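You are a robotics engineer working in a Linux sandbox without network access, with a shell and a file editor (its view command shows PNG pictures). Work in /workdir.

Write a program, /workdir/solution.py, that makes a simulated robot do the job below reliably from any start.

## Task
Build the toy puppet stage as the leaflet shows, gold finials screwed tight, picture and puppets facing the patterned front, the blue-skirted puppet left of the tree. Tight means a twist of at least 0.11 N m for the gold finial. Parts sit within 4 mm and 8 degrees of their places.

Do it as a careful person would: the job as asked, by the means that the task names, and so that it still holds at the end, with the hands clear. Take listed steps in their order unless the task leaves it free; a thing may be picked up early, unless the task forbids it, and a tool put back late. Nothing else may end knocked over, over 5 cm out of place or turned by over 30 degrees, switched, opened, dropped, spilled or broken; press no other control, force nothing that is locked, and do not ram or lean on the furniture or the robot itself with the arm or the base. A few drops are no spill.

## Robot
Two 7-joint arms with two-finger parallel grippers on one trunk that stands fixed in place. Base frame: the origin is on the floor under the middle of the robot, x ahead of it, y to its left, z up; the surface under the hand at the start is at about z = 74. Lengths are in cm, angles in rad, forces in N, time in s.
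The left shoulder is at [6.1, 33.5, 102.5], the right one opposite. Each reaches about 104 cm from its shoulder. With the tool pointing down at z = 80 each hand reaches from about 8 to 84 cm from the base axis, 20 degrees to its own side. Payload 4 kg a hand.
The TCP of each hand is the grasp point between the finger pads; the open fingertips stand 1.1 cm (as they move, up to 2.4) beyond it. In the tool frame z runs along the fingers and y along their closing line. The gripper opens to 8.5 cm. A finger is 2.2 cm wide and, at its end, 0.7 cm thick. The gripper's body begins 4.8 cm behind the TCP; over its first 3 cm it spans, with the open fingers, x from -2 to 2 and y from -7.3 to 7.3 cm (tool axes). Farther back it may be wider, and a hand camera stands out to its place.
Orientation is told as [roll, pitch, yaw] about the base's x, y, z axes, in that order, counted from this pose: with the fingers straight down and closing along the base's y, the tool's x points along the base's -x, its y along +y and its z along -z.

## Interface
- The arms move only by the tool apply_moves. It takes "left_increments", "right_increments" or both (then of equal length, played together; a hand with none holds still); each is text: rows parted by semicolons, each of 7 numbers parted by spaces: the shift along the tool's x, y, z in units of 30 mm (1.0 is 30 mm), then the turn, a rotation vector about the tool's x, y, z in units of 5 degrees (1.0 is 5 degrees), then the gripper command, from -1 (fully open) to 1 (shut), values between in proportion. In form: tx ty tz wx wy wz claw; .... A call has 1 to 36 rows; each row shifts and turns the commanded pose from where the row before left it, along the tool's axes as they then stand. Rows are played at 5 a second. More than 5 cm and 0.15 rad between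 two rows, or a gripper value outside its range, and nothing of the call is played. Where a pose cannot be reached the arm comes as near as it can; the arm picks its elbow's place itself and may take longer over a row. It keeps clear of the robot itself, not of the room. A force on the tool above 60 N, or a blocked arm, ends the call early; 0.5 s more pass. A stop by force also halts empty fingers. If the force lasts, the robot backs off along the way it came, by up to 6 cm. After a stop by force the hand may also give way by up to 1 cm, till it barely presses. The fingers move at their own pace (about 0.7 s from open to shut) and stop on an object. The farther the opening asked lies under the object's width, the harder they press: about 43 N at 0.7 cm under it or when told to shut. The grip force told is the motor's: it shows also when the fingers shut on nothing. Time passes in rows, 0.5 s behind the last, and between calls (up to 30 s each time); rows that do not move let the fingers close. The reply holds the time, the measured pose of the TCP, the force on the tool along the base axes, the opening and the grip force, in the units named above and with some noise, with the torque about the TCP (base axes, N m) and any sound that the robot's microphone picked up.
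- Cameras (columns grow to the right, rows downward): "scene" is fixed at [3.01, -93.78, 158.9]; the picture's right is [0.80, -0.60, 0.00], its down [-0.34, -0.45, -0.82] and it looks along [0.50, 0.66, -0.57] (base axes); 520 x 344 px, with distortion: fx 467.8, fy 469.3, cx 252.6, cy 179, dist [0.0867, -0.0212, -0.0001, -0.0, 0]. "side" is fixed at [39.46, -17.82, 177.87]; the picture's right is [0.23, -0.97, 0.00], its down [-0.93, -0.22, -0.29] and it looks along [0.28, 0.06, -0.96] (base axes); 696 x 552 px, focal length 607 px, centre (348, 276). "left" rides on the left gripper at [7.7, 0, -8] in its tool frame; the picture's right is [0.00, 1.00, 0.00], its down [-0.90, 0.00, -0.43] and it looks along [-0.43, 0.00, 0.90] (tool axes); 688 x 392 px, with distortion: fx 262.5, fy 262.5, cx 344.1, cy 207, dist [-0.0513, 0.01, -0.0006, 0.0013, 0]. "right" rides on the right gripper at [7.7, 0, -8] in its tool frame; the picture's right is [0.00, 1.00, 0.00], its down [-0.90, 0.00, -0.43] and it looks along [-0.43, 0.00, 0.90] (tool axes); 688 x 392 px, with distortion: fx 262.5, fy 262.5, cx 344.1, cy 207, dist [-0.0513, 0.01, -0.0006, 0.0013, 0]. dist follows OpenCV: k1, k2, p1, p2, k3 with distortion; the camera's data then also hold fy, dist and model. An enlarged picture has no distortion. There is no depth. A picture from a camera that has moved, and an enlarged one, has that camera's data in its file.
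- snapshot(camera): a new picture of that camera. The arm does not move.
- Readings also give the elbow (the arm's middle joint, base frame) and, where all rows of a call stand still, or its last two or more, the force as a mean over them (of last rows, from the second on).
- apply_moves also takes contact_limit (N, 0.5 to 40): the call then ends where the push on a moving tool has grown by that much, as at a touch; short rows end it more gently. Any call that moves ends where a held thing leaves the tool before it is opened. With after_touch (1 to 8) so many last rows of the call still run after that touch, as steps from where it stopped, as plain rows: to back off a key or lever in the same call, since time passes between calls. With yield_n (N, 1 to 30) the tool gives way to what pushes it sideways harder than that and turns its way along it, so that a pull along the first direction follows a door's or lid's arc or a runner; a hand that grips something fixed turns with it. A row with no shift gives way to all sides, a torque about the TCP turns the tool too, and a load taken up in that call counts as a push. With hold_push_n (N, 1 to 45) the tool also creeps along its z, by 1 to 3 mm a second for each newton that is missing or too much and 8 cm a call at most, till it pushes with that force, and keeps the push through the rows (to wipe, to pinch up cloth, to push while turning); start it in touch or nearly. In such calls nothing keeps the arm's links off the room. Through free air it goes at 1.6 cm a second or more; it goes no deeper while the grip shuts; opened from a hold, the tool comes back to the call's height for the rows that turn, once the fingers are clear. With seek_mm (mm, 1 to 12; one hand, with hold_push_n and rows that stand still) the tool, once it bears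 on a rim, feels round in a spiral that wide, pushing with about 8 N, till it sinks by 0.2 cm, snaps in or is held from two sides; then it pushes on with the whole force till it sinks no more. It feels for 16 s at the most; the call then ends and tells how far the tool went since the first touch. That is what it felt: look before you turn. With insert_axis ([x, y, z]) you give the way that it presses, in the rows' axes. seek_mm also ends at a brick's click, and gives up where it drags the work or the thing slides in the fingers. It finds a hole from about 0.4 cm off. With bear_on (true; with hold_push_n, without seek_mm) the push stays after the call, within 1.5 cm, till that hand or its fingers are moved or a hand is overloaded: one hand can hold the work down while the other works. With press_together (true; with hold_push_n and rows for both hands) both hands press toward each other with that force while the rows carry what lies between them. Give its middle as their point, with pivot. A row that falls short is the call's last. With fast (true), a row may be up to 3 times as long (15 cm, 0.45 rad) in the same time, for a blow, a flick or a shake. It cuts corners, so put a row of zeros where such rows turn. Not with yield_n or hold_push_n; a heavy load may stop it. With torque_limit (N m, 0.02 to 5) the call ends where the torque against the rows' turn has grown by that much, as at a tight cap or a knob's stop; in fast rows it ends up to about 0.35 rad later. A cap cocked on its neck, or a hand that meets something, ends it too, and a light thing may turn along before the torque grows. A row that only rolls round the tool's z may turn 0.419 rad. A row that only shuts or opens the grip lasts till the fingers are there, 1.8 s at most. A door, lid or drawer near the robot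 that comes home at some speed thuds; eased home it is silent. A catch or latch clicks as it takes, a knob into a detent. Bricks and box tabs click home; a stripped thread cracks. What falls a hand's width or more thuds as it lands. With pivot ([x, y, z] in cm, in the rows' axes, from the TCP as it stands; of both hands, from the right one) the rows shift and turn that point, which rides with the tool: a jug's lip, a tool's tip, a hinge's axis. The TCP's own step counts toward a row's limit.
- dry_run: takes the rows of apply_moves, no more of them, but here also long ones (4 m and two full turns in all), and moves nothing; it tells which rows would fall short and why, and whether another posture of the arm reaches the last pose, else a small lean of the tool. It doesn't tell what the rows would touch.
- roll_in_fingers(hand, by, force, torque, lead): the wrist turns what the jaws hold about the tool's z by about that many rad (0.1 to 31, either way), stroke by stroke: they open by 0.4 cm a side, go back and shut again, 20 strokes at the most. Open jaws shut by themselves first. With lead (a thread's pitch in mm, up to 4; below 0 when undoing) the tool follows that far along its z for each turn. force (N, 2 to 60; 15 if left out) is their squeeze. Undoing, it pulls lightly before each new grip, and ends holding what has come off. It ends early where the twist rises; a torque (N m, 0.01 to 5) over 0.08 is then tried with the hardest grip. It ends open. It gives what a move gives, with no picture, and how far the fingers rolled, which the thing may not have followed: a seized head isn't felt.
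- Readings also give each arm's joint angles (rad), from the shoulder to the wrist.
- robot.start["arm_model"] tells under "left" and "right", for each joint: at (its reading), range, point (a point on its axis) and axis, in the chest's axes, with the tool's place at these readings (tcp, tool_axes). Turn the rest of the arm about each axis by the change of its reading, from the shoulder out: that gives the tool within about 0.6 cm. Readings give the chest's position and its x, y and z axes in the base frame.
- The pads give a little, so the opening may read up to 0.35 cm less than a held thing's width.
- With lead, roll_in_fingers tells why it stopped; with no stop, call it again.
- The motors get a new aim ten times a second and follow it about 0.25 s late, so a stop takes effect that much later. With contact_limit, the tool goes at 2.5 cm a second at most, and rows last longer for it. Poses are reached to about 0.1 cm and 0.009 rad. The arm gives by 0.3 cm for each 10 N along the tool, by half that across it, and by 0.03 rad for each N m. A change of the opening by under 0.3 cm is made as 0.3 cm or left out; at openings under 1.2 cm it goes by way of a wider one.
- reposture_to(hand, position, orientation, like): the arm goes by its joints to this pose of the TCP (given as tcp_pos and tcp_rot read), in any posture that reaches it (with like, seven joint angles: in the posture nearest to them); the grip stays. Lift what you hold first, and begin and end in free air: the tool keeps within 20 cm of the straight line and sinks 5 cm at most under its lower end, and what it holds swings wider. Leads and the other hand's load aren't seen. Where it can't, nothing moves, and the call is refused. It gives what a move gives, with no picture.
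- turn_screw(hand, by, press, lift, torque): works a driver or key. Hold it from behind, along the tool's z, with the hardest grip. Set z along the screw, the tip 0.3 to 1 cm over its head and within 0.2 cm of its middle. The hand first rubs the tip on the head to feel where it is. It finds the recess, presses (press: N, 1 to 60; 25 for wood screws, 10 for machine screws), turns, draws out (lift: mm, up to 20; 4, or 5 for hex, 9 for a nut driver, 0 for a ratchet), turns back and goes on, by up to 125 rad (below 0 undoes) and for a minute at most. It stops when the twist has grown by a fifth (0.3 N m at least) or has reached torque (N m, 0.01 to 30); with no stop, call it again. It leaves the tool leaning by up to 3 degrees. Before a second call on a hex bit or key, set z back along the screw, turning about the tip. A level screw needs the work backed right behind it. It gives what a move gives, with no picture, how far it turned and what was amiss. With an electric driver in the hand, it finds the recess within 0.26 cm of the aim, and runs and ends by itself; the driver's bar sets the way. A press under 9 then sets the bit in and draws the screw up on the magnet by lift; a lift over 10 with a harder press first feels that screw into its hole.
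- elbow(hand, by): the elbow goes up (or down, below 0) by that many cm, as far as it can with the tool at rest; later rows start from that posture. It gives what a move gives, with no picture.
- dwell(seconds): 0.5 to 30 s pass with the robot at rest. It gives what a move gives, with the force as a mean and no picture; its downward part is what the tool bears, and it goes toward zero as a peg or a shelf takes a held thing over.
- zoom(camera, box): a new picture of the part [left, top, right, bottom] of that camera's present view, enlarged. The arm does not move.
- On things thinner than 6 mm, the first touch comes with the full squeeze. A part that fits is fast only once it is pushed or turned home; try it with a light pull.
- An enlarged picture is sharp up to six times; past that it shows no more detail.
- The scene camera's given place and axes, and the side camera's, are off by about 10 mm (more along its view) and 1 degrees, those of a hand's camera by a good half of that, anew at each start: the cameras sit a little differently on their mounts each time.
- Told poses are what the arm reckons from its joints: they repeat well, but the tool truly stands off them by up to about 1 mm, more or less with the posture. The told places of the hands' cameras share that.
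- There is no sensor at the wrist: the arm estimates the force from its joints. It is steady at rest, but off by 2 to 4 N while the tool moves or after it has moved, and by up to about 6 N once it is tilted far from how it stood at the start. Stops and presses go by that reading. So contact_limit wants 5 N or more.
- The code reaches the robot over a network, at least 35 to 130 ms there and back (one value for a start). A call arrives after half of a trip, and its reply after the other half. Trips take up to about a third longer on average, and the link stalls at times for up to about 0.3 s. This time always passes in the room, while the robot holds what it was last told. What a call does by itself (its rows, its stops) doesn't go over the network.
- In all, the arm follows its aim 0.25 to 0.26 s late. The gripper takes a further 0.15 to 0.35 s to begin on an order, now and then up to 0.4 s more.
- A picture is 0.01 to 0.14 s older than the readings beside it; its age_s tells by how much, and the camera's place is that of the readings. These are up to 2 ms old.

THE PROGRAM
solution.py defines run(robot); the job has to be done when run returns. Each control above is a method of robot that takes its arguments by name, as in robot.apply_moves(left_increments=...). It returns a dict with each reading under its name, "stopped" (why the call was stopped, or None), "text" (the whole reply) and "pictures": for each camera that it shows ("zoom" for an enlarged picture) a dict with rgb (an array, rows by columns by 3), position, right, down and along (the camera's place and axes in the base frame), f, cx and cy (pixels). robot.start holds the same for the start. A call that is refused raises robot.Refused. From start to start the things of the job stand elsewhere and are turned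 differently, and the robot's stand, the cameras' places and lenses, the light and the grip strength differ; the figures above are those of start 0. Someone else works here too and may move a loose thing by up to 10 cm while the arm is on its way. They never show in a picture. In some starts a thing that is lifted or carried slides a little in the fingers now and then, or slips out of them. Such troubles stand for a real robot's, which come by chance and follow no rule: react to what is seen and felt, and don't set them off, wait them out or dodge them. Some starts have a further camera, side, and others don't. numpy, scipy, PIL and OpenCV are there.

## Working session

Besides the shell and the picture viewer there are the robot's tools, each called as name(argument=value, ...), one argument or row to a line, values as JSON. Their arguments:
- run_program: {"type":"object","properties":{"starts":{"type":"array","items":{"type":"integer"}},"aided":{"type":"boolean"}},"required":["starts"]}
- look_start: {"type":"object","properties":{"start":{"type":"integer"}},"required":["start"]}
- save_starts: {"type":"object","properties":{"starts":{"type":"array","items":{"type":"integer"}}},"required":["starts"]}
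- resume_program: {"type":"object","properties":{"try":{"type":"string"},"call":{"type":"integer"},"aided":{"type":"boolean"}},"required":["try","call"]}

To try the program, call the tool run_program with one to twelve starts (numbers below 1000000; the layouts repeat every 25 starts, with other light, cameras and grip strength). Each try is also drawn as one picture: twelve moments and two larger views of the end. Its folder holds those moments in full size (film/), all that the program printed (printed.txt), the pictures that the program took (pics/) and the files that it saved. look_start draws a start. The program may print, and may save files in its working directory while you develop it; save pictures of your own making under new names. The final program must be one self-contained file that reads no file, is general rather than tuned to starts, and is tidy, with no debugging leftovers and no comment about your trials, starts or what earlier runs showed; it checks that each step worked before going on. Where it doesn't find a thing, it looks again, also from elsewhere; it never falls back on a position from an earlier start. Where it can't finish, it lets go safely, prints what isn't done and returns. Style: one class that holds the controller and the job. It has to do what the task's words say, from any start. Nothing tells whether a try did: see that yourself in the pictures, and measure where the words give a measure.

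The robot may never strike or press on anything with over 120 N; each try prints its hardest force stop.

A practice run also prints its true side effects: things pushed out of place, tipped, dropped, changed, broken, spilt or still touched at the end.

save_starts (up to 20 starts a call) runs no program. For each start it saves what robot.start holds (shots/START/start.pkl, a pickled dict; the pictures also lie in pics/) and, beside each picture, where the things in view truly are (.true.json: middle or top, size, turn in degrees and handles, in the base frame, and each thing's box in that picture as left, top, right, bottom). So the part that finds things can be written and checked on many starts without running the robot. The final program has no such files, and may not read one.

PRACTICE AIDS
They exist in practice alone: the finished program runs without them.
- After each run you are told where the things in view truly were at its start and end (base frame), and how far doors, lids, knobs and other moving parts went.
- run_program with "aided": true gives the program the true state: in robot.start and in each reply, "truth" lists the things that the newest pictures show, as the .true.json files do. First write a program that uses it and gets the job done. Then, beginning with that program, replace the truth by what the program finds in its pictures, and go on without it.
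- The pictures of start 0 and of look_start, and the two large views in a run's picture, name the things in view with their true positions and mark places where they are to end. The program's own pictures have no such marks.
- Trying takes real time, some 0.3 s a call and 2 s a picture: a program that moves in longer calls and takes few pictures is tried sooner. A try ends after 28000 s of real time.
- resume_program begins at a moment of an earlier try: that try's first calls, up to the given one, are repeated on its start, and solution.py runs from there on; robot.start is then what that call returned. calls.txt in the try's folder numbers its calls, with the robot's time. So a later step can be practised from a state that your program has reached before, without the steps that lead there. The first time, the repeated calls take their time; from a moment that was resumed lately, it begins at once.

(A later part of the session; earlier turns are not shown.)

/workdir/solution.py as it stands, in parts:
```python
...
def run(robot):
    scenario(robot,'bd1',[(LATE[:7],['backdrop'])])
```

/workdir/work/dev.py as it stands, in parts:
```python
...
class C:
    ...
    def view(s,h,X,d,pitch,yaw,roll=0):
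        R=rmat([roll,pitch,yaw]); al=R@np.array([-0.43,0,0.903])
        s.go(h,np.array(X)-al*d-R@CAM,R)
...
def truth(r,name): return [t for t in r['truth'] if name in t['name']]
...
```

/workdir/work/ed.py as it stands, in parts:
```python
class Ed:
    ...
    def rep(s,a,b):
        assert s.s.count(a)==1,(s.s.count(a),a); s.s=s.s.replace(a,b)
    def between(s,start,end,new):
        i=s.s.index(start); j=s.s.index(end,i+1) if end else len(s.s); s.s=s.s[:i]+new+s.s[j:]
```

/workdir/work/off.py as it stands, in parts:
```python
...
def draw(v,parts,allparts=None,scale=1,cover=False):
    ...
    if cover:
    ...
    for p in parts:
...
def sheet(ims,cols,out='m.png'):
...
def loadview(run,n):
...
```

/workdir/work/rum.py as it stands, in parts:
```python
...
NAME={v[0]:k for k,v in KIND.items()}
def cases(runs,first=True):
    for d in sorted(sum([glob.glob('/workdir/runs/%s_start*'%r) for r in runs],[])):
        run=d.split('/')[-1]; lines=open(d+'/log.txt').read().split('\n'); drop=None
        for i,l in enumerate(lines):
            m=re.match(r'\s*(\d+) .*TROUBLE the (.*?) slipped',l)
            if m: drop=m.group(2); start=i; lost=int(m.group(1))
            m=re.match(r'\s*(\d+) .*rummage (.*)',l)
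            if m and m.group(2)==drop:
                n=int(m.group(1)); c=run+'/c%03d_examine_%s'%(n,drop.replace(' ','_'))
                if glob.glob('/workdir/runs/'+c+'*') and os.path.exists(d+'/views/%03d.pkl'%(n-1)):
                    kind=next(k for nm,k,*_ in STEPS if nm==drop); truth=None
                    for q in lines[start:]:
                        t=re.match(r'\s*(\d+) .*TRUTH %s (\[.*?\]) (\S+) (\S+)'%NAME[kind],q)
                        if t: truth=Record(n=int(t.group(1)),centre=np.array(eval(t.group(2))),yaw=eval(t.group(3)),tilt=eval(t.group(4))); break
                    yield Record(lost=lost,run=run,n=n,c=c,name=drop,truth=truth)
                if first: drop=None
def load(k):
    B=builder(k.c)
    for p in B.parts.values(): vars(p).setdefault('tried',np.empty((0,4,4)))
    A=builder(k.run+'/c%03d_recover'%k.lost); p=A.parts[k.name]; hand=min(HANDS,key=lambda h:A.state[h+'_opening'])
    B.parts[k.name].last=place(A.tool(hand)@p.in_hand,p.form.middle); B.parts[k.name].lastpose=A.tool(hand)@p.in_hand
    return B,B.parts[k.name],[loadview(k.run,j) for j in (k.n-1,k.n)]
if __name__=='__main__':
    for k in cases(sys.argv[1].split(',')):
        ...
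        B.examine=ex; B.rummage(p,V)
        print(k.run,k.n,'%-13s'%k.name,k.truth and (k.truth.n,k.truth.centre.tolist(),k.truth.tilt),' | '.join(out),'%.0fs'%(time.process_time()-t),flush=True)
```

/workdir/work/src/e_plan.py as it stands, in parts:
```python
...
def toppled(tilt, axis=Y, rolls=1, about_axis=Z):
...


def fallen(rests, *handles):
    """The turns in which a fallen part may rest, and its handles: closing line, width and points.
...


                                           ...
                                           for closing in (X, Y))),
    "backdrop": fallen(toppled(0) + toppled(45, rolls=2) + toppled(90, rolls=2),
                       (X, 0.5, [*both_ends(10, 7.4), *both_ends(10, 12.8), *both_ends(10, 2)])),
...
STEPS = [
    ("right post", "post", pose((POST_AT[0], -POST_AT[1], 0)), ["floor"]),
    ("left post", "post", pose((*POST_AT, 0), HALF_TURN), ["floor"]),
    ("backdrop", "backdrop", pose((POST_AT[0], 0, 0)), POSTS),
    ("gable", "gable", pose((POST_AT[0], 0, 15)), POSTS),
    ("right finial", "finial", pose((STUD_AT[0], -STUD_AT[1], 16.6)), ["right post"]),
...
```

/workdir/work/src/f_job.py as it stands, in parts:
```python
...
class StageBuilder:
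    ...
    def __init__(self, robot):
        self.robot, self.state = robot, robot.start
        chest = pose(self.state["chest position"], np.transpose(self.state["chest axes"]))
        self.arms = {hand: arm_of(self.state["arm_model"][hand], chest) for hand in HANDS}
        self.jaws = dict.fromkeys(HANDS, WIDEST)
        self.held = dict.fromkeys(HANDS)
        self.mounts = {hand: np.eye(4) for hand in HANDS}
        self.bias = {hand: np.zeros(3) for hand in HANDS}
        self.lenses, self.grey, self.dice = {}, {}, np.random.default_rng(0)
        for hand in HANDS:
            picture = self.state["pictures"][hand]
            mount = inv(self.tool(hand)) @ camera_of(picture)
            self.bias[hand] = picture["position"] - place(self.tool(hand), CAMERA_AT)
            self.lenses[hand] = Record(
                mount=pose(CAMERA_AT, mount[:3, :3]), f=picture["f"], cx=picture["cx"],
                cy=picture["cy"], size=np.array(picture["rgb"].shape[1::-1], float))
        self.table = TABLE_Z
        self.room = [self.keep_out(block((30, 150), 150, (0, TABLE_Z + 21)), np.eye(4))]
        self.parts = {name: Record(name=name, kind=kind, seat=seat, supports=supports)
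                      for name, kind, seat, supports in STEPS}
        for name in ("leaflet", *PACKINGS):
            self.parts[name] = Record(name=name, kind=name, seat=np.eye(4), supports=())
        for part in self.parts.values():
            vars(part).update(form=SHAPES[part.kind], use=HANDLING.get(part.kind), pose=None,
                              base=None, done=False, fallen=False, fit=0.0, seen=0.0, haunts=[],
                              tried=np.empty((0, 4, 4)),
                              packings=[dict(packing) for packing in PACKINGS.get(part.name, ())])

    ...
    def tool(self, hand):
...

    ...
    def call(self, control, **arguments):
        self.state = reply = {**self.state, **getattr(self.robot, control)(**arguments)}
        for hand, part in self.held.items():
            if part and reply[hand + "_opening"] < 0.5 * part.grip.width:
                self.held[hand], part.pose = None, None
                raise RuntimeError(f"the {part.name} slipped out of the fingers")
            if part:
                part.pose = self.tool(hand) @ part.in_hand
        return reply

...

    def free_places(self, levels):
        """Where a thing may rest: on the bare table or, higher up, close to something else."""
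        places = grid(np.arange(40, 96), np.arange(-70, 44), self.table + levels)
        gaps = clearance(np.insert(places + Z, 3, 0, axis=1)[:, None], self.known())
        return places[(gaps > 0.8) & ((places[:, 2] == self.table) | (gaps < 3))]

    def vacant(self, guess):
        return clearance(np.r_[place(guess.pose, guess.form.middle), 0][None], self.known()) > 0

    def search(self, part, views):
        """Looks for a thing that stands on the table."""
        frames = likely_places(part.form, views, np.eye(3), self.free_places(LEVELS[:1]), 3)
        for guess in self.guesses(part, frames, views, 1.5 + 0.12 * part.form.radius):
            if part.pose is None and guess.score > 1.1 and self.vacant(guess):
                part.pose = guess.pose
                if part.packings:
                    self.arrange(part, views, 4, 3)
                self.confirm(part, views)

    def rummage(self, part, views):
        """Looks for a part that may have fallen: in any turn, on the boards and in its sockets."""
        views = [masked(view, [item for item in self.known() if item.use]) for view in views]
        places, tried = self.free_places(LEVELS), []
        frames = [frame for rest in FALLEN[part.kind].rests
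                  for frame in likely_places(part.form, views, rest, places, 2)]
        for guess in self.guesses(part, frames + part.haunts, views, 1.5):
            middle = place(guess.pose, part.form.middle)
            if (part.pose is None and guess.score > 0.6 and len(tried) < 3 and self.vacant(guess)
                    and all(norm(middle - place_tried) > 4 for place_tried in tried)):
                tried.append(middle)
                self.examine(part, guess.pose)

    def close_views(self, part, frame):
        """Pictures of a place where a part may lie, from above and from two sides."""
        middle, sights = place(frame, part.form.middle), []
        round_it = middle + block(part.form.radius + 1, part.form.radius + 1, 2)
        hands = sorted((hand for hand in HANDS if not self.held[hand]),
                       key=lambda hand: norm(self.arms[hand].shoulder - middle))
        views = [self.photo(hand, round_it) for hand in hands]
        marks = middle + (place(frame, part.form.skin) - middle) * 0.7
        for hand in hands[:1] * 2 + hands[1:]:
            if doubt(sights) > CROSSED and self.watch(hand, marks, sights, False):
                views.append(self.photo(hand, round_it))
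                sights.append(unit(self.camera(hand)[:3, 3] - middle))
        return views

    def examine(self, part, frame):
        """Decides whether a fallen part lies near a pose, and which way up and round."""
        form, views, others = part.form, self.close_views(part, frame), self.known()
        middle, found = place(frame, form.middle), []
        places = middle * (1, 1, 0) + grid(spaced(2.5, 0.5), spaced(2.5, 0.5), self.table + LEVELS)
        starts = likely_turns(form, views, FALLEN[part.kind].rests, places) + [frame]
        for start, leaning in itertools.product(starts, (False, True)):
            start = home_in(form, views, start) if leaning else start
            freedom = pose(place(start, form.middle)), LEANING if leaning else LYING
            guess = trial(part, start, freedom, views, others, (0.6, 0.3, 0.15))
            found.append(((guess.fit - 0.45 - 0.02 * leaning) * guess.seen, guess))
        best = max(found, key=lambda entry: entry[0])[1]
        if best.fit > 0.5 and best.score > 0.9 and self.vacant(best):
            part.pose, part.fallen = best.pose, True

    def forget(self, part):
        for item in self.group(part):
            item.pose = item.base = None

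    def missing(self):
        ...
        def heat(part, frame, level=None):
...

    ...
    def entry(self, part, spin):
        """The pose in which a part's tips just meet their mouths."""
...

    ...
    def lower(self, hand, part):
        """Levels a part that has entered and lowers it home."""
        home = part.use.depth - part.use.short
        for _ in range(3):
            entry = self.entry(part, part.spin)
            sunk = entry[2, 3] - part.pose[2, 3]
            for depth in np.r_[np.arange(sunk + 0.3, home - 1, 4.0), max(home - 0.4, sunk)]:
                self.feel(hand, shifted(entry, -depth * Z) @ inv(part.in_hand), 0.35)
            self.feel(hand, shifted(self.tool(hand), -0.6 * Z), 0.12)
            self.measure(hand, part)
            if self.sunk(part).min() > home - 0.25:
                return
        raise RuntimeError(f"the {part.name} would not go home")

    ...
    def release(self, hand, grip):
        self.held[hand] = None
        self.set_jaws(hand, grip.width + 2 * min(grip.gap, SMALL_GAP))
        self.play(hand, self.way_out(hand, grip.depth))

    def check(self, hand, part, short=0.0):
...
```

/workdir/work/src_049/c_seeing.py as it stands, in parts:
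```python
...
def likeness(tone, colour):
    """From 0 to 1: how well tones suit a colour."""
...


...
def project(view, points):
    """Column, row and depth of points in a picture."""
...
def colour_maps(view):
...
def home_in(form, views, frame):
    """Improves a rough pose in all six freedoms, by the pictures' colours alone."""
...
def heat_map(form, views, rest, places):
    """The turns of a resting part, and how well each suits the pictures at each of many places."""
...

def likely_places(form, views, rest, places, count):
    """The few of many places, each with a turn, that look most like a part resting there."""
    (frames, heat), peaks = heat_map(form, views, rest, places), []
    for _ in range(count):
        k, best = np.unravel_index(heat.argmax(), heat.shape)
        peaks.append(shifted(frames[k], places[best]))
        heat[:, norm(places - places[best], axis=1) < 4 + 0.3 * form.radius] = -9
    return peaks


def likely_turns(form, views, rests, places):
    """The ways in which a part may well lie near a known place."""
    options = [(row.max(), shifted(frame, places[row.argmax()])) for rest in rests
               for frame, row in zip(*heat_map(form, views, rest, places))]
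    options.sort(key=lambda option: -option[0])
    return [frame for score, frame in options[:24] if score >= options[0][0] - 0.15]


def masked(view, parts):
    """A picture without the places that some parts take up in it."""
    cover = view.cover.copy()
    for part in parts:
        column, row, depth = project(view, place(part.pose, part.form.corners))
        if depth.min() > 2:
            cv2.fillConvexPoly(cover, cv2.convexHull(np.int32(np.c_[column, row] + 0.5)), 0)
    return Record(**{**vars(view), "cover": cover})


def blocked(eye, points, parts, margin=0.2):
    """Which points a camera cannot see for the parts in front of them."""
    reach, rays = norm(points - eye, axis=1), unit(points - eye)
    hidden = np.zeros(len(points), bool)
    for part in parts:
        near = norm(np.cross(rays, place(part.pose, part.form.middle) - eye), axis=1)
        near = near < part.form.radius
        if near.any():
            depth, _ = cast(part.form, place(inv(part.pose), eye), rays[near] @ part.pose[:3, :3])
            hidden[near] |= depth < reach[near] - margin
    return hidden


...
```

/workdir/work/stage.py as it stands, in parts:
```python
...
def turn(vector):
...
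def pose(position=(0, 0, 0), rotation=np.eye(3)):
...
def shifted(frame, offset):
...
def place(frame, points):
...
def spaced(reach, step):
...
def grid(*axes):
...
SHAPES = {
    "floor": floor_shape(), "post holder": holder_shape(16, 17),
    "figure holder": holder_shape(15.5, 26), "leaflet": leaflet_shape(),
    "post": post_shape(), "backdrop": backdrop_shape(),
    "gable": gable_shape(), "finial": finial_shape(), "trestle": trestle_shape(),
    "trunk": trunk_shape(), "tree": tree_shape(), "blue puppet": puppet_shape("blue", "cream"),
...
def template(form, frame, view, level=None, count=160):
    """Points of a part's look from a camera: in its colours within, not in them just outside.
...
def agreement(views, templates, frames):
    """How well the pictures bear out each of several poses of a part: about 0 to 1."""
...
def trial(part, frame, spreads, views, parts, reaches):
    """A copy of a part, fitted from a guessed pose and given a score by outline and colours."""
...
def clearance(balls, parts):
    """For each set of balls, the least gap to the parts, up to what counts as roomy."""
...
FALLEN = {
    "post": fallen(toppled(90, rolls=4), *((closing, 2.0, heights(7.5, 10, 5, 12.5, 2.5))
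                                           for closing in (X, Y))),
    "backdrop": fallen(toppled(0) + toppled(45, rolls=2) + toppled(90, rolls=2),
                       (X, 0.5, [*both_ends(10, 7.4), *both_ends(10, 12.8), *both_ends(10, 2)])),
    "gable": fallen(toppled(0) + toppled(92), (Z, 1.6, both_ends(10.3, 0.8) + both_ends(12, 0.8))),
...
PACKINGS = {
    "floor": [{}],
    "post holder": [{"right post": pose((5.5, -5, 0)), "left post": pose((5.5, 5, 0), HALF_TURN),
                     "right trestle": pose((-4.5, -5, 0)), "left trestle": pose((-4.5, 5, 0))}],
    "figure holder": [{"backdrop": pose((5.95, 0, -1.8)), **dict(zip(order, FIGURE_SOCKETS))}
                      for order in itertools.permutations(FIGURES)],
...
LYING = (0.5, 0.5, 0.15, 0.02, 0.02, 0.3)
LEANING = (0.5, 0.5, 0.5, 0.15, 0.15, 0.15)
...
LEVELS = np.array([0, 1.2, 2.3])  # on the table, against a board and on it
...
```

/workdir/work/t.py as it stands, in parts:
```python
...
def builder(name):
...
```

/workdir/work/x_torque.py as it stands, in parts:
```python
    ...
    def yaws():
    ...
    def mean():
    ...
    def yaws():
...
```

```bash
cd /workdir/work; export OMP_NUM_THREADS=1 OPENBLAS_NUM_THREADS=1; cp -r src src_050; python - <<'E'
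from ed import Ed
with Ed('src/c_seeing.py') as e:
    e.between('def likely_places(','def likely_turns(','''def likely_places(form, views, rest, places, count, odds=0):
    """The few of many places, each with a turn, that look most like a part resting there."""
    (frames, heat), peaks = heat_map(form, views, rest, places), []
    heat += odds
    for _ in range(count):
        k, best = np.unravel_index(heat.argmax(), heat.shape)
        peaks.append(shifted(frames[k], places[best]))
        heat[:, norm(places - places[best], axis=1) < 4 + 0.3 * form.radius] = -9
    return peaks


''')
    e.between('def masked(','def blocked(','''def masked(view, hidden, boards):
    """A picture without the places that some things take up in it, and in which the colours of
    some boards count for little where these lie."""
    def area(part):
        column, row, depth = project(view, place(part.pose, part.form.corners))
        hull = cv2.convexHull(np.int32(np.c_[column, row] + 0.5))
        return cv2.fillConvexPoly(np.zeros(cover.shape), hull, int(depth.min() > 2)) > 0

    cover, maps = view.cover.copy(), colour_maps(view).copy()
    for part in hidden:
        cover[area(part)] = 0
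    for board in boards:
        maps *= 1 - 0.7 * area(board) * maps[board.form.colour].max(0)
    return Record(**{**vars(view), "cover": cover, "maps": maps})


''')
with Ed('src/f_job.py') as e:
    e.rep('''seen=0.0, haunts=[],
                              tried=np.empty((0, 4, 4)),''','''seen=0.0, haunts=[],
                              last=np.zeros(3), tried=np.empty((0, 4, 4)),''')
    e.rep('''                self.held[hand], part.pose = None, None
                raise RuntimeError(f"the {part.name} slipped out of the fingers")
            if part:
                part.pose = self.tool(hand) @ part.in_hand
''','''                self.held[hand] = None
                self.forget(part)
                raise RuntimeError(f"the {part.name} slipped out of the fingers")
''')
    e.rep('''        for hand, part in self.held.items():
            if part and reply''','''        for hand, part in self.held.items():
            if part:
                part.pose = self.tool(hand) @ part.in_hand
            if part and reply''')
    e.rep('''            item.pose = item.base = None
''','''            item.last, item.pose, item.base = place(item.pose, item.form.middle), None, None
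''')
    e.between('    def vacant(self, guess):','    def search(','''    def vacant(self, guess):
        """Whether a part has room in a pose."""
        form = guess.form
        inner = np.vstack([form.middle + share * (form.skin - form.middle)
                           for share in np.arange(0, 0.9, 0.15)])
        points = np.insert(place(guess.pose, inner), 3, 0, axis=1)
        return clearance(points, self.known()) > -0.4

''')
    e.between('    def rummage(','    def close_views(','''    def rummage(self, part, views):
        """Looks for a part that may have fallen, in any turn, and first near where it was lost."""
        def odds(points):
            return -np.clip(norm((points - part.last)[..., :2], axis=-1), 8, 28) / 60

        known, places, tried = self.known(), self.free_places(LEVELS), []
        views = [masked(view, [item for item in known if item.use or item.name == "leaflet"],
                        [item for item in known if item.name in PACKINGS]) for view in views]
        frames = [frame for rest in FALLEN[part.kind].rests
                  for frame in likely_places(part.form, views, rest, places, 2, odds(places))]
        guesses = [(place(guess.pose, part.form.middle), guess)
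                   for guess in self.guesses(part, frames + part.haunts, views, 1.5)]
        self.dbg = guesses
        for middle, guess in sorted(guesses, key=lambda entry: -entry[1].score - 2 * odds(entry[0])):
            if (part.pose is None and guess.score > 0.5 and len(tried) < 3 and self.vacant(guess)
                    and all(norm(middle - place_tried) > 4 for place_tried in tried)):
                tried.append(middle)
                self.examine(part, guess.pose)

''')
s=open('rum.py').read()
s=s.replace("""' | '.join(out),'%.0fs'%(time.process_time()-t),flush=True)""","""' | '.join(out),'%.0fs'%(time.process_time()-t),flush=True)
        if not out or out[0][0]!='*': print('      ',' | '.join('%.1f t%.0f %.2f/%.2f%s'%(norm(m-k.truth.centre),np.degrees(np.arccos(np.clip(g.pose[2,2],-1,1))),g.score,g.fit,'' if B.vacant(g) else ' X') for m,g in B.dbg[:9]))""")
s=s.replace("    for p in B.parts.values(): vars(p).setdefault('tried',np.empty((0,4,4)))","    for p in B.parts.values(): vars(p).setdefault('tried',np.empty((0,4,4))); vars(p).setdefault('last',np.zeros(3))")
open('rum.py','w').write(s)
E
sh mk.sh; (timeout 550 python rum.py 039 > r1.txt &  timeout 550 python rum.py 050 > r2.txt; wait); cat r1.txt r2.txt
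```

```text
039_start301 308 right trestle (289, [60.8, 5.7, 74.7], 90) *0.2 t90 |  27.8 t180 |  22.8 t90 3s
039_start301 565 left trestle  (544, [64.3, 34.4, 74.7], 90) *0.3 t90 |  18.0 t180 3s
039_start302 378 left trestle  (359, [62.0, 22.7, 76.9], 180) *0.2 t180 |  15.5 t90 3s
039_start302 478 trunk         (461, [45.4, -22.8, 75.4], 180) *0.1 t180 |  4.3 t135 28s
039_start302 734 red puppet    (715, [62.2, -28.7, 77.0], 85) *0.8 t93 13s
039_start303 122 left post     (101, [76.4, 14.9, 77.2], 90) *1.2 t90 14s
039_start303 300 gable         (281, [62.6, -6.4, 79.1], 0) *0.1 t0 |  6.4 t92 13s
039_start303 443 right finial  (501, [69.7, -24.1, 94.9], 0)  43.6 t0 | *2.2 t0 2s
       43.6 t0 1.61/0.81 | 43.6 t0 1.61/0.81 | 44.1 t90 1.46/0.73 | 2.2 t0 0.72/0.57 | 42.0 t90 0.47/0.36 | 31.8 t0 0.30/0.29
039_start303 535 left finial   (520, [63.4, 32.0, 75.0], 128) *0.5 t0 |  19.7 t90 2s
039_start304 370 left trestle  (351, [60.8, 19.3, 76.2], 90) *0.9 t90 |  17.1 t90 3s
039_start304 557 trunk         (540, [46.6, -17.5, 75.4], 180) *0.2 t180 |  5.4 t45 28s
039_start304 989 blue puppet   (972, [46.8, -47.2, 75.3], 93) *0.3 t93 11s
039_start304 1101 red puppet    (1084, [60.2, -37.7, 77.4], 93) *0.6 t93 11s
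039_start306 335 right trestle (316, [62.6, 7.0, 75.9], 65) *1.3 t90 |  4.2 t180 3s
039_start307 303 right trestle (284, [57.4, 12.2, 76.2], 90) *0.1 t90 3s
039_start307 453 trunk         (436, [50.1, -19.7, 75.4], 0) *0.1 t0 |  4.4 t45 |  7.0 t0 29s
039_start307 560 tree          (543, [58.8, -16.8, 76.3], 109) *0.7 t90 2s
039_start307 660 blue puppet   (706, [64.9, -4.8, 84.6], 0)  50.7 t93 12s
       50.3 t0 0.93/0.65 X | 50.7 t93 0.55/0.43 | 50.9 t93 0.48/0.36 | 50.0 t93 0.46/0.30 | 50.7 t93 0.44/0.37 | 54.1 t93 0.34/0.22 | 56.8 t93 0.34/0.16 | 51.8 t93 0.33/0.30 | 49.2 t93 0.33/0.23
039_start308 293 gable         (273, [55.9, -6.1, 74.9], 95) *0.1 t92 |  6.6 t92 12s
039_start308 530 trunk         (513, [50.6, -26.1, 75.6], 48) *0.4 t180 |  4.6 t90 |  5.1 t0 28s
039_start309 79 right post    (58, [82.1, -6.1, 75.0], 90) *0.1 t90 |  6.1 t90 15s
039_start309 284 gable         (264, [62.1, -10.1, 79.1], 0) *0.1 t0 |  4.9 t92 13s
039_start309 396 right finial  (379, [55.5, 14.7, 75.3], 90) *0.2 t0 |  47.6 t0 |  78.2 t90 2s
039_start309 478 left finial   (463, [70.0, 29.0, 75.5], 0) *0.2 t0 |  4.1 t0 2s
039_start311 367 gable         (348, [57.5, -3.8, 76.7], 0) *0.1 t0 |  4.0 t0 |  7.0 t92 13s
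039_start311 472 right finial  (455, [60.2, 11.5, 75.0], 128) *0.5 t0 |  44.4 t0 |  73.9 t90 2s
039_start311 554 left finial   (539, [64.6, 37.8, 75.5], 0) *0.2 t0 2s
039_start314 311 right trestle (292, [64.5, 7.8, 74.7], 90) *0.1 t90 |  6.7 t180 3s
039_start314 527 left trestle  (506, [73.0, 28.9, 75.9], 90)  22.9 t90 | *1.0 t90 |  5.5 t90 3s
       22.9 t90 1.23/0.78 | 1.0 t90 0.79/0.46 | 1.8 t90 0.64/0.41 | 5.5 t90 0.63/0.41 | 1.3 t180 0.58/0.41 | 5.1 t180 0.55/0.40 | 31.5 t0 0.24/0.22 X | 6.3 t1 0.22/0.22 X
039_start316 92 right post    (71, [69.8, 3.6, 77.4], 89) *0.2 t90 15s
039_start316 301 gable         (282, [61.8, -6.0, 79.1], 0) *0.2 t0 |  5.5 t92 13s
039_start316 440 right finial  (423, [56.7, 8.6, 75.5], 0) *0.2 t0 |  41.5 t0 |  72.7 t90 2s
039_start316 524 left finial   (509, [56.6, 33.0, 75.4], 180) *0.6 t0 |  94.6 t90 2s
039_start323 245 gable         (226, [60.3, -2.6, 76.7], 0) *0.2 t0 |  6.7 t0 14s
050_start700 171 backdrop      (150, [66.9, -49.6, 80.9], 52)  8.4 t90 34s
       8.4 t90 0.65/0.50 | 19.4 t45 0.62/0.30 X | 19.7 t0 0.52/0.19 X | 15.1 t90 0.48/0.13 X | 7.6 t0 0.44/0.14 | 2.5 t45 0.44/0.26 X | 38.1 t0 0.43/0.12 | 15.7 t90 0.40/0.08 X | 16.8 t0 0.35/0.08
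050_start701 165 backdrop      (144, [61.4, -31.9, 83.7], 1)  6.5 t45 |  22.6 t45 33s
       9.7 t45 0.62/0.41 X | 6.5 t45 0.60/0.46 | 22.6 t45 0.53/0.13 | 22.5 t90 0.52/0.11 X | 22.5 t0 0.48/0.15 | 15.5 t0 0.46/0.13 | 13.2 t0 0.43/0.16 X | 13.4 t0 0.42/0.14 | 18.9 t90 0.42/0.13 X
050_start702 173 backdrop      (152, [52.4, -30.9, 76.9], 88)  3.1 t90 | *2.7 t45 |  6.5 t90 34s
       3.1 t90 1.16/0.57 | 2.7 t45 1.14/0.49 | 6.5 t90 0.88/0.42 | 10.2 t0 0.84/0.34 | 34.1 t90 0.76/0.27 | 30.4 t90 0.70/0.22 | 26.2 t0 0.62/0.15 | 27.0 t0 0.56/0.11 | 8.0 t45 0.56/0.17
050_start703 172 backdrop      (151, [66.0, -26.1, 83.8], 1) *0.3 t0 |  9.9 t90 |  11.6 t0 34s
050_start704 167 backdrop      (146, [60.9, -44.5, 83.6], 0) *0.2 t0 |  5.0 t45 |  12.0 t0 35s
050_start705 176 backdrop      (155, [60.1, -41.9, 82.2], 37)  6.3 t90 |  9.3 t0 |  11.4 t0 35s
       6.3 t90 0.77/0.65 | 11.4 t0 0.70/0.29 | 9.3 t0 0.68/0.31 | 6.4 t45 0.65/0.52 | 8.5 t45 0.56/0.19 | 2.4 t45 0.53/0.36 X | 10.8 t0 0.51/0.12 | 11.7 t90 0.50/0.13 X | 10.0 t45 0.50/0.15
050_start706 179 backdrop      (158, [64.0, -20.5, 83.8], 0) *0.1 t0 |  13.8 t45 |  9.8 t0 35s
050_start707 167 backdrop      (146, [64.1, -22.6, 83.8], 0) *0.1 t0 |  6.5 t0 |  9.9 t90 35s
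050_start710 169 backdrop      (148, [63.2, -30.7, 83.7], 1) *1.8 t0 |  5.5 t0 36s
050_start720 162 backdrop      (140, [61.4, -37.3, 83.6], 0) *0.2 t0 |  5.4 t45 |  27.5 t0 34s
050_start721 166 backdrop      (145, [61.7, -41.8, 82.6], 33)  4.4 t45 |  6.2 t90 |  6.1 t45 36s
       4.4 t45 0.75/0.66 | 6.2 t90 0.72/0.58 | 6.1 t45 0.63/0.51 | 8.6 t90 0.56/0.42 | 32.3 t0 0.50/0.15 | 12.6 t90 0.45/0.16 X | 19.8 t90 0.43/0.12 X | 10.7 t0 0.41/0.18 | 10.1 t45 0.39/0.20
```

```bash
cd /workdir/work; export OMP_NUM_THREADS=1 OPENBLAS_NUM_THREADS=1; cat > t24.py <<'E'
from rum import *
def true_pose(k,sign=-1):
    R=turn(np.radians(k.truth.yaw+90)*Z)@turn(sign*np.radians(k.truth.tilt)*Y)
    return pose(k.truth.centre,R)@pose(-SHAPES['backdrop'].middle)
if __name__=='__main__':
  ims=[]
  for k in cases(['050']):
    if k.run[-3:] not in('700','701','705','721','710'): continue
    B,p,V=load(k); known=B.known(); T=true_pose(k)
    M=[masked(view, [item for item in known if item.use or item.name == "leaflet"],[item for item in known if item.name in PACKINGS]) for view in V]
    g=trial(p,T,(pose(place(T,p.form.middle)),LEANING),M,known,(.6,.3)); g2=trial(p,T,(pose(place(T,p.form.middle)),LEANING),V,known,(.6,.3))
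    print(k.run,'score %.2f fit %.2f seen %.0f'%(g.score,g.fit,g.seen),'unmasked %.2f %.2f %.0f'%(g2.score,g2.fit,g2.seen),B.vacant(g),[agreement([m],[template(p.form,T,m)],T[None]).round(2) for m in M+V])
    for m in M:
        im=draw(m,[g],known+[g],1); 
        mp=np.float32(m.maps); idx=list(COLOURS)
        c=np.dstack([mp[idx.index('cream')],mp[idx.index('green')]+mp[idx.index('cream')]+mp[idx.index('wood')]*.6,mp[idx.index('red')]+mp[idx.index('cream')]+mp[idx.index('wood')]]); c=np.uint8(np.clip(c*255,0,255)); c[m.cover==0]=(120,0,0)
        ims+=[im,c[::-1,::-1]]
  sheet([cv2.resize(i,None,fx=.7,fy=.7) for i in ims],4)
E
python t24.py
```

```text
050_start700 score 1.05 fit 0.74 seen 78 unmasked 1.51 0.75 88 True [array([0.21]), array([0.29]), array([0.59]), array([0.57])]
050_start701 score 1.01 fit 0.73 seen 218 unmasked 0.95 0.73 225 True [array([0.28]), array([0.2]), array([0.25]), array([0.17])]
050_start705 score 0.73 fit 0.56 seen 101 unmasked 0.85 0.58 101 True [array([0.06]), array([0.24]), array([0.05]), array([0.52])]
050_start710 score 1.35 fit 0.77 seen 238 unmasked 1.30 0.77 256 True [array([0.5]), array([0.46]), array([0.46]), array([0.43])]
050_start721 score 1.02 fit 0.75 seen 79 unmasked 1.06 0.74 85 True [array([0.4]), array([0.22]), array([0.33]), array([0.39])]
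```

View /workdir/work/m.png

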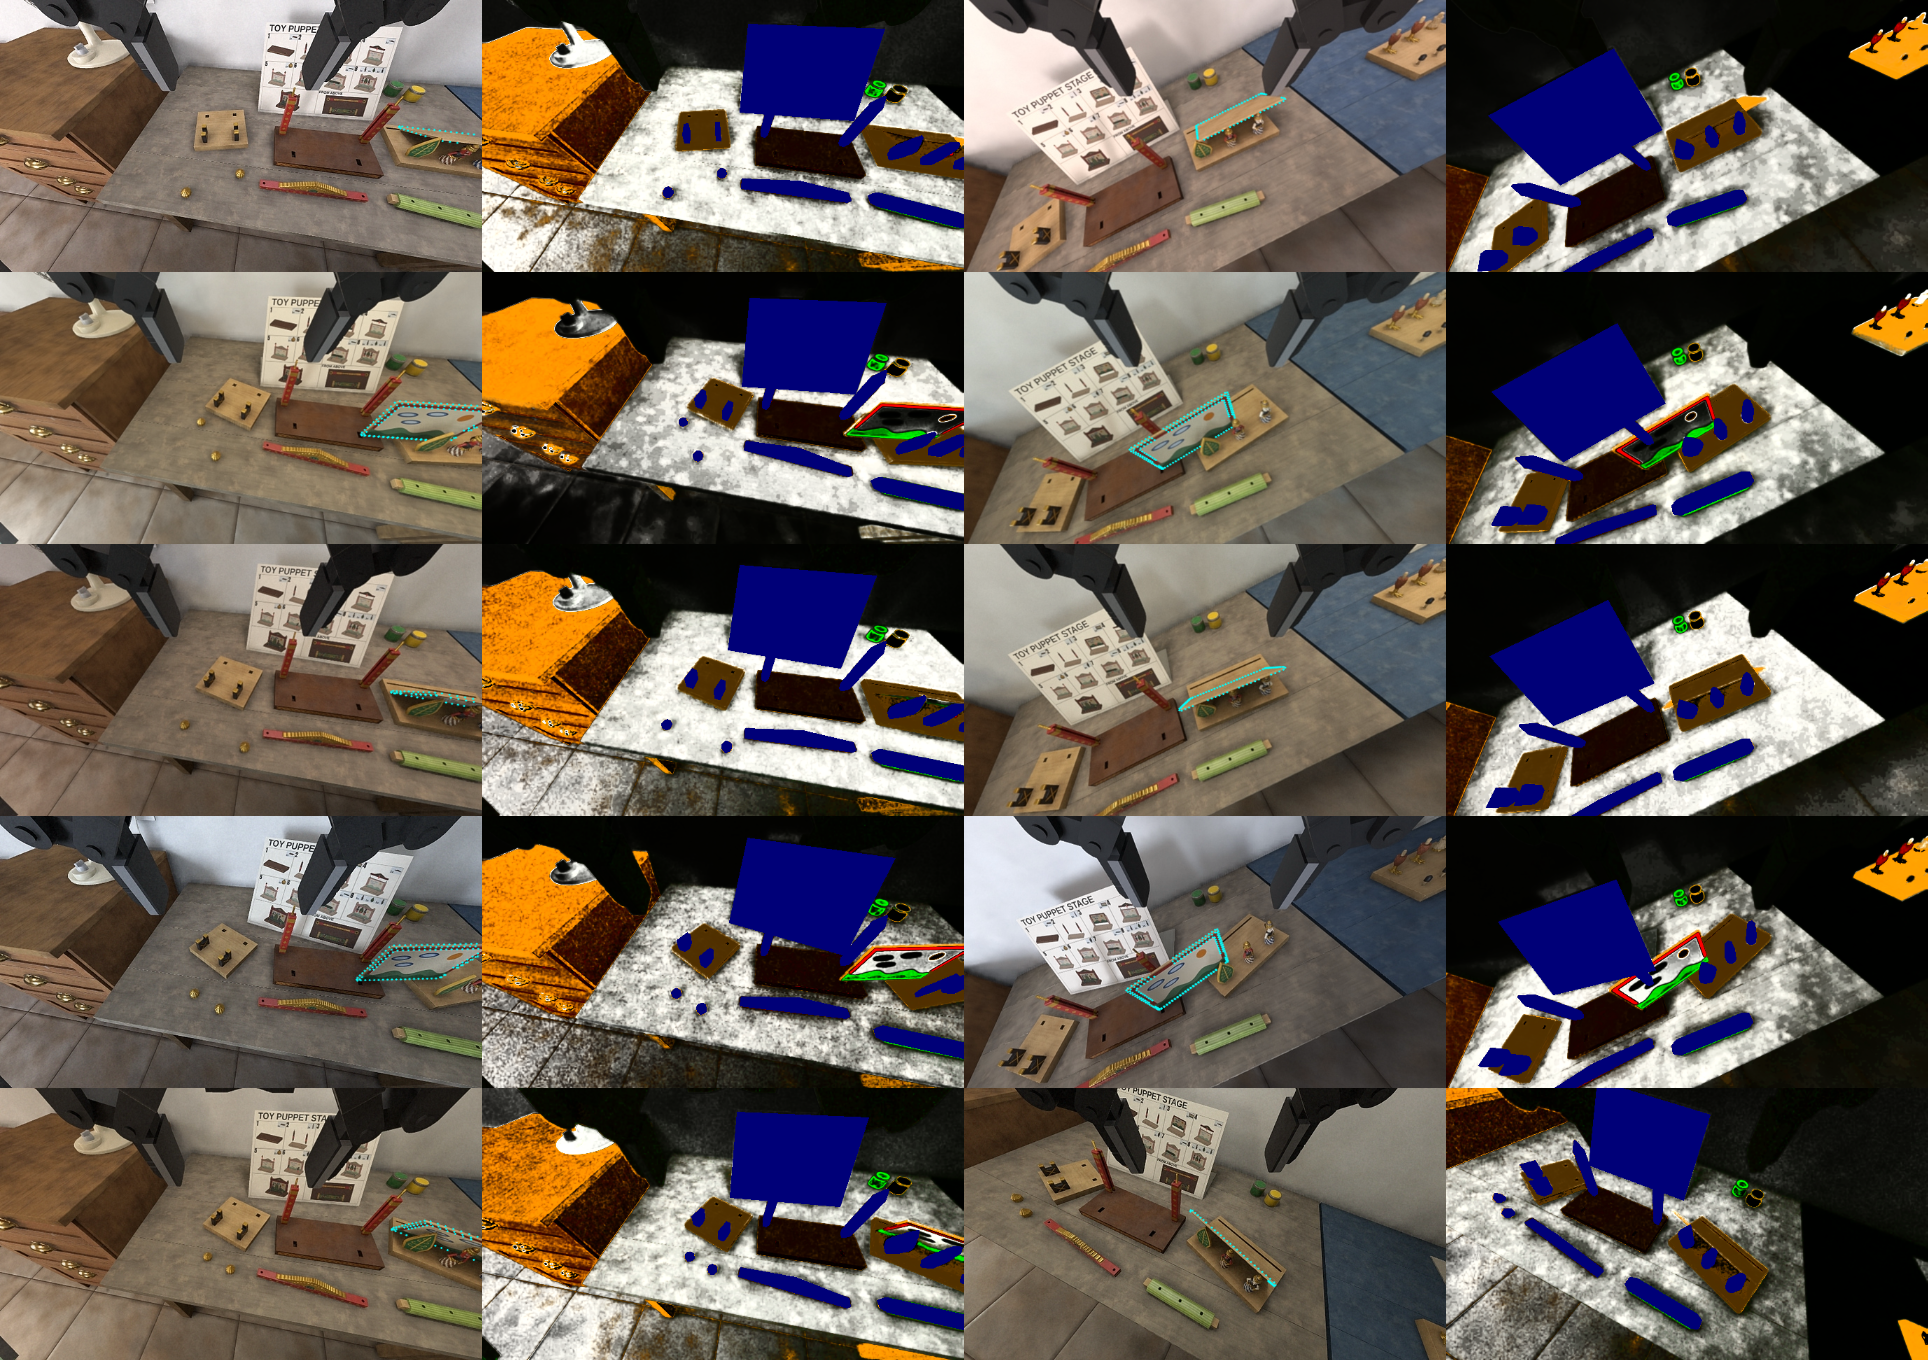

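```bash
cd /workdir/work; export OMP_NUM_THREADS=1 OPENBLAS_NUM_THREADS=1; python - <<'E'
from ed import Ed
with Ed('src/c_seeing.py') as e:
    e.rep('''    """A picture without the places that some things take up in it, and in which the colours of
    some boards count for little where these lie."""''','''    """A picture without the places that some things take up in it. The table's colour counts for
    little in it, and so do the colours of some boards where these lie."""''')
    e.rep('''    cover, maps = view.cover.copy(), colour_maps(view).copy()
''','''    cover, maps = view.cover.copy(), colour_maps(view).copy()
    maps[likeness(0, slice(None)) > 0.5] *= 0.3
''')
with Ed('src/e_plan.py') as e:
    e.rep('fallen(toppled(0) + toppled(45, rolls=2) + toppled(90, rolls=2),','fallen(toppled(0) + [rest for tilt in (30, 50, 90) for rest in toppled(tilt, rolls=2)],')
with Ed('src/f_job.py') as e:
    e.between('    def vacant(self, guess):','    def search(','''    def vacant(self, guess):
        """Whether a part's body, as against its tenon or pin, has room in a pose."""
        form = guess.form
        body = np.vstack([form.middle + share * (form.skin - form.middle)
                          for share in np.arange(0, 0.9, 0.15)])
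        body = body[body[:, 2] > min(0, form.middle[2] - 0.1)]
        return clearance(np.insert(place(guess.pose, body), 3, 0, axis=1), self.known()) > -0.4

''')
E
cat > exa.py <<'E'
"""offline cases of examine"""
from t import *
import re,stage
from rum import NAME
def cases(runs):
    for d in sorted(sum([glob.glob('/workdir/runs/%s_start*'%r) for r in runs],[])):
        run=d.split('/')[-1]
        for f in sorted(glob.glob(d+'/views/e*.pkl')):
            n=int(os.path.basename(f)[1:-4]); c=glob.glob(d+'/c%03d_examine_*'%n)
            if not c: continue
            name=c[0].split('_examine_')[1][:-4].replace('_',' '); e=Record(**pickle.load(open(f,'rb')))
            kind=next(k for nm,k,*_ in STEPS if nm==name); m=place(e.frame,SHAPES[kind].middle)
            T=[t for t in e.truth or [] if t['name']==NAME[kind]]; t=min(T,key=lambda t:norm(t['centre']-m)) if T else None
            yield Record(run=run,n=n,c=run+'/'+os.path.basename(c[0])[:-4],name=name,e=e,t=t,d=norm(t['centre']-m) if t else 99)
def load(k):
    B=builder(k.c)
    for p in B.parts.values(): vars(p).setdefault('tried',np.empty((0,4,4))); vars(p).setdefault('last',np.zeros(3))
    V=[loadview(k.run,j) for j in k.e.views]; B.close_views=lambda *a:V
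    return B,B.parts[k.name],V
def tilt(T): return np.degrees(np.arccos(np.clip(T[2,2],-1,1)))
def one(k):
    B,p,V=load(k); t=time.process_time(); G=[]; tr=stage.trial
    def trial(*a): G.append(tr(*a)); return G[-1]
    stage.trial=trial; B.examine(p,k.e.frame); stage.trial=tr
    err=lambda T:norm(place(T,p.form.middle)-k.t['centre']) if k.t else -1
    G.sort(key=lambda g:-(g.fit-.45)*g.seen)
    print(k.run,k.n,'%-13s'%k.name,'d %.1f'%k.d,'tilt',k.t and k.t['tilt'],'was',k.e.pose is not None and '%.1f'%err(k.e.pose),'->',p.pose is not None and 'FOUND %.2f t%.0f'%(err(p.pose),tilt(p.pose)),'|',' | '.join('%.1f t%.0f %.2f/%.2f/%.0f%s'%(err(g.pose),tilt(g.pose),g.score,g.fit,g.seen,'' if B.vacant(g) else 'X') for g in G[:3]),'%.0fs'%(time.process_time()-t),flush=True)
if __name__=='__main__':
    K=[k for k in cases(sys.argv[1].split(',')) if k.d<float(sys.argv[2]) and (len(sys.argv)<5 or any(w in k.name for w in sys.argv[4].split(',')))]
    for k in K[int(sys.argv[3])::2]: one(k)
E
sh mk.sh; python - <<'E'
import sys; sys.path.insert(0,'/workdir/work')
from exa import *
for k in cases(['050']):
    if k.d<13: print(k.run,k.n,'%.1f'%k.d,k.t['tilt'],end='; ')
E
echo; timeout 570 python rum.py 050
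```

```text
050_start700 171 8.4 52; 050_start700 177 5.8 52; 050_start700 183 10.3 52; 050_start700 196 9.0 52; 050_start700 202 7.6 52; 050_start700 219 7.8 52; 050_start700 225 4.8 52; 050_start700 231 11.0 52; 050_start700 242 9.1 52; 050_start700 250 10.3 52; 050_start700 287 8.2 52; 050_start700 293 10.8 52; 050_start700 309 9.0 52; 050_start701 165 12.3 1; 050_start701 189 11.2 1; 050_start701 195 6.9 1; 050_start701 213 11.9 1; 050_start702 173 2.7 88; 050_start703 194 5.3 1; 050_start704 167 7.5 0; 050_start704 173 7.3 0; 050_start704 190 7.6 0; 050_start704 213 7.2 0; 050_start704 220 7.0 0; 050_start704 259 6.4 0; 050_start704 265 7.9 0; 050_start704 282 7.4 0; 050_start704 304 7.5 0; 050_start704 318 9.0 41; 050_start704 328 10.2 41; 050_start704 372 6.0 41; 050_start705 176 6.3 37; 050_start705 182 3.0 37; 050_start707 167 0.1 0; 050_start720 162 7.8 0; 050_start720 168 11.6 0; 050_start720 184 7.9 0; 050_start720 190 10.9 0; 050_start720 229 9.6 0; 050_start720 251 7.9 0; 050_start721 166 3.9 33; 
050_start700 171 backdrop      (150, [66.9, -49.6, 80.9], 52) *0.6 t50 |  8.4 t90 50s
050_start701 165 backdrop      (144, [61.4, -31.9, 83.7], 1)  4.3 t0 50s
       4.3 t0 0.68/0.48 | 5.6 t30 0.65/0.49 X | 6.2 t30 0.52/0.39 X | 6.0 t50 0.49/0.38 | 8.0 t0 0.41/0.30 | 12.4 t50 0.41/0.33 X | 14.1 t30 0.40/0.30 X | 10.5 t90 0.31/0.21 | 5.8 t50 0.30/0.18 X
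050_start702 173 backdrop      (152, [52.4, -30.9, 76.9], 88) *2.2 t50 |  3.1 t90 |  6.5 t90 47s
050_start703 172 backdrop      (151, [66.0, -26.1, 83.8], 1) *0.3 t0 |  6.1 t0 |  9.9 t90 50s
050_start704 167 backdrop      (146, [60.9, -44.5, 83.6], 0) *0.2 t0 |  6.8 t30 50s
050_start705 176 backdrop      (155, [60.1, -41.9, 82.2], 37)  6.3 t90 |  7.8 t50 |  4.9 t0 48s
       6.3 t90 0.77/0.65 | 7.8 t50 0.68/0.54 | 2.6 t30 0.60/0.41 X | 4.9 t0 0.57/0.48 | 3.6 t30 0.56/0.41 | 3.6 t0 0.47/0.37 X | 1.9 t50 0.43/0.28 X | 7.6 t90 0.41/0.30 | 10.7 t30 0.35/0.24
050_start706 179 backdrop      (158, [64.0, -20.5, 83.8], 0) *0.1 t0 |  9.9 t0 |  13.0 t50 46s
050_start707 167 backdrop      (146, [64.1, -22.6, 83.8], 0) *0.1 t0 |  5.8 t0 |  9.8 t90 47s
050_start710 169 backdrop      (148, [63.2, -30.7, 83.7], 1)  9.3 t0 |  6.9 t0 |  12.9 t50 47s
       10.2 t50 0.77/0.50 X | 12.9 t50 0.75/0.49 | 6.6 t30 0.66/0.53 X | 6.7 t30 0.66/0.48 X | 9.3 t0 0.62/0.33 | 6.9 t0 0.57/0.35 | 11.0 t90 0.55/0.43 X | 5.2 t50 0.43/0.36 X | 4.5 t30 0.37/0.28 X
050_start720 162 backdrop      (140, [61.4, -37.3, 83.6], 0) *0.2 t0 |  4.2 t30 |  5.6 t30 45s
050_start721 166 backdrop      (145, [61.7, -41.8, 82.6], 33)  6.2 t90 | *0.6 t30 |  4.8 t0 47s
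       6.2 t90 0.72/0.58 | 0.6 t30 0.65/0.53 | 4.8 t0 0.62/0.54 | 5.8 t50 0.60/0.52 | 7.7 t0 0.58/0.51 | 8.6 t90 0.56/0.42 | 4.0 t30 0.54/0.41 | 4.8 t50 0.50/0.35 | 11.0 t30 0.48/0.39 X
```

```bash
cd /workdir/work; export OMP_NUM_THREADS=1 OPENBLAS_NUM_THREADS=1; cat > t25.py <<'E'
from t24 import *
for k in cases(['050']):
    if k.run[-3:] not in('701','710','705','704'): continue
    B,p,V=load(k); known=B.known(); T=true_pose(k)
    M=[masked(view, [item for item in known if item.use or item.name == "leaflet"],[item for item in known if item.name in PACKINGS]) for view in V]
    P=B.free_places(LEVELS); foot=np.r_[k.truth.centre[:2],B.table+2.3]; print(k.run,'nearest place %.2f'%norm(P-foot,axis=1).min(),P.mean(0))
    rest=np.eye(3) if k.truth.tilt<5 else FALLEN['backdrop'].rests[2]
    P=P[norm((P-foot)[:,:2],axis=1)<40]
    for PP in (P,P[norm((P-foot)[:,:2],axis=1)<14]):
        F,H=heat_map(p.form,M,rest,PP); near=norm(PP-foot,axis=1)<1.5
        a,b=np.unravel_index(H.argmax(),H.shape)
        print('  top %.2f at %s yaw %.0f; near truth %.2f'%(H.max(),PP[b]-foot,np.degrees(p.form.yaws[a]),H[:,near].max() if near.any() else -9),'exact',agreement(M,[template(p.form,T,m) for m in M],T[None]))
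E
python t25.py
```

```text
050_start701 nearest place 0.41 [ 67.534 -13.387  74.86 ]
  top 0.20 at [ -8.4 -10.1  -1.1] yaw 172; near truth 0.17 exact [0.218]
  top 0.19 at [-8.4 -8.1 -1.1] yaw 172; near truth 0.17 exact [0.218]
050_start704 nearest place 0.51 [ 67.565 -13.497  74.836]
  top 0.27 at [ 0.1 -7.5  0. ] yaw 0; near truth 0.20 exact [0.272]
  top 0.22 at [ 0.1 -8.5  0. ] yaw 0; near truth 0.21 exact [0.272]
050_start705 nearest place 0.14 [ 67.398 -12.826  74.629]
  top 0.19 at [-4.1 -3.1  0. ] yaw -22; near truth 0.14 exact [0.16]
  top 0.19 at [-4.1 -3.1  0. ] yaw -15; near truth 0.13 exact [0.16]
050_start710 nearest place 1.53 [ 67.562 -12.862  74.685]
  top 0.26 at [ 0.8 -1.3 -1.1] yaw 0; near truth -9.00 exact [0.326]
  top 0.26 at [ 0.8 -1.3 -1.1] yaw 0; near truth -9.00 exact [0.326]
```

```bash
cd /workdir/work; export OMP_NUM_THREADS=1 OPENBLAS_NUM_THREADS=1; python - <<'E'
from ed import Ed
with Ed('src/c_seeing.py') as e:
    e.rep('def likely_places(form, views, rest, places, count, odds=0):','def likely_places(form, views, rest, places, spacing, odds=0):')
    e.rep('    for _ in range(count):\n        k, best','    for _ in range(3):\n        k, best')
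    e.rep('axis=1) < 4 + 0.3 * form.radius] = -9','axis=1) < spacing] = -9')
with Ed('src/f_job.py') as e:
    e.rep('''        frames = likely_places(part.form, views, np.eye(3), self.free_places(LEVELS[:1]), 3)
''','''        places = self.free_places(part, LEVELS[:1])
        frames = likely_places(part.form, views, np.eye(3), places, 4 + 0.3 * part.form.radius)
''')
    e.rep('def free_places(self, levels):','def free_places(self, part, levels):')
    e.rep('| (gaps < 3))]','| (gaps < 2.5 + part.form.radius / 8))]')
    e.rep('self.known(), self.free_places(LEVELS), []','self.known(), self.free_places(part, LEVELS), []')
    e.rep('rest, places, 2, odds(places))]','rest, places, 4, odds(places))]')
    e.between('    def examine(','    def forget(','''    def examine(self, part, frame):
        """Decides whether a fallen part lies near a pose, and which way up and round."""
        form, views, others = part.form, self.close_views(part, frame), self.known()
        middle, found = place(frame, form.middle), []
        places = middle * (1, 1, 0) + grid(spaced(2.5, 0.5), spaced(2.5, 0.5), self.table + LEVELS)
        starts = likely_turns(form, views, FALLEN[part.kind].rests, places) + [frame]
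        for start, leaning in itertools.product(starts, (False, True)):
            start = home_in(form, views, start) if leaning else start
            freedom = pose(place(start, form.middle)), LEANING if leaning else LYING
            guess = trial(part, start, freedom, views, others, (0.6, 0.3, 0.15))
            found.append(((guess.fit - 0.45 - 0.02 * leaning) * guess.seen - 999 * ~self.vacant(guess), guess))
        best = max(found, key=lambda entry: entry[0])[1]
        if best.fit > 0.5 and best.score > 0.9 and self.vacant(best):
            part.pose, part.fallen = best.pose, True

''')
E
sh mk.sh; (timeout 570 python rum.py 050 > r1.txt & timeout 570 python exa.py 050 7.55 0 > r2.txt; wait); cat r1.txt r2.txt
```

```text
050_start700 171 backdrop      (150, [66.9, -49.6, 80.9], 52) *0.6 t50 |  4.7 t90 |  6.7 t30 86s
050_start701 165 backdrop      (144, [61.4, -31.9, 83.7], 1) *0.2 t0 |  4.7 t0 88s
050_start702 173 backdrop      (152, [52.4, -30.9, 76.9], 88) *0.5 t90 |  6.6 t90 |  4.5 t30 91s
050_start703 172 backdrop      (151, [66.0, -26.1, 83.8], 1) *0.3 t0 |  4.4 t0 |  10.0 t90 90s
050_start704 167 backdrop      (146, [60.9, -44.5, 83.6], 0) *0.2 t0 |  8.2 t0 |  4.9 t0 85s
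050_start705 176 backdrop      (155, [60.1, -41.9, 82.2], 37)  6.6 t50 |  10.2 t30 |  6.9 t90 86s
050_start700 177 backdrop      d 5.8 tilt 52 was False -> FOUND 10.16 t92 | 7.8 t92 1.18/0.74/110X | 8.3 t89 1.18/0.71/111X | 8.3 t89 1.20/0.71/110X 11s
050_start701 195 backdrop      d 6.9 tilt 1 was False -> False | 12.8 t109 0.92/0.39/91X | 12.4 t71 0.84/0.37/93X | 11.8 t71 0.74/0.32/93X 11s
050_start703 194 backdrop      d 5.3 tilt 1 was 0.2 -> False | 1.8 t1 0.99/0.57/431 | 1.6 t2 0.89/0.57/427 | 3.3 t1 0.91/0.50/411 12s
050_start704 173 backdrop      d 7.3 tilt 0 was False -> FOUND 9.36 t90 | 9.4 t90 1.22/0.80/97 | 8.2 t99 0.86/0.43/110X | 10.7 t79 0.96/0.42/105X 11s
050_start704 220 backdrop      d 7.0 tilt 0 was False -> FOUND 9.42 t91 | 8.2 t90 0.91/0.57/139X | 9.4 t91 1.07/0.76/47 | 9.4 t90 1.12/0.76/39 12s
050_start704 282 backdrop      d 7.4 tilt 0 was False -> False | 8.6 t80 0.84/0.42/120X | 8.3 t108 0.92/0.41/112X | 8.3 t104 0.89/0.41/119X 11s
050_start704 372 backdrop      d 6.0 tilt 41 was 0.4 -> FOUND 9.71 t91 | 9.7 t91 1.28/0.82/89 | 9.1 t88 1.16/0.70/106X | 8.8 t90 1.11/0.66/126X 11s
050_start705 182 backdrop      d 3.0 tilt 37 was 2.0 -> FOUND 2.46 t47 | 2.5 t47 0.90/0.58/233 | 7.5 t90 1.01/0.63/111X | 7.5 t101 1.05/0.58/127X 11s
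050_start721 166 backdrop      d 3.9 tilt 33 was 3.8 -> FOUND 3.73 t45 | 3.2 t45 1.10/0.66/197 | 3.7 t45 1.06/0.65/198 | 7.8 t89 1.11/0.78/106X 11s
```

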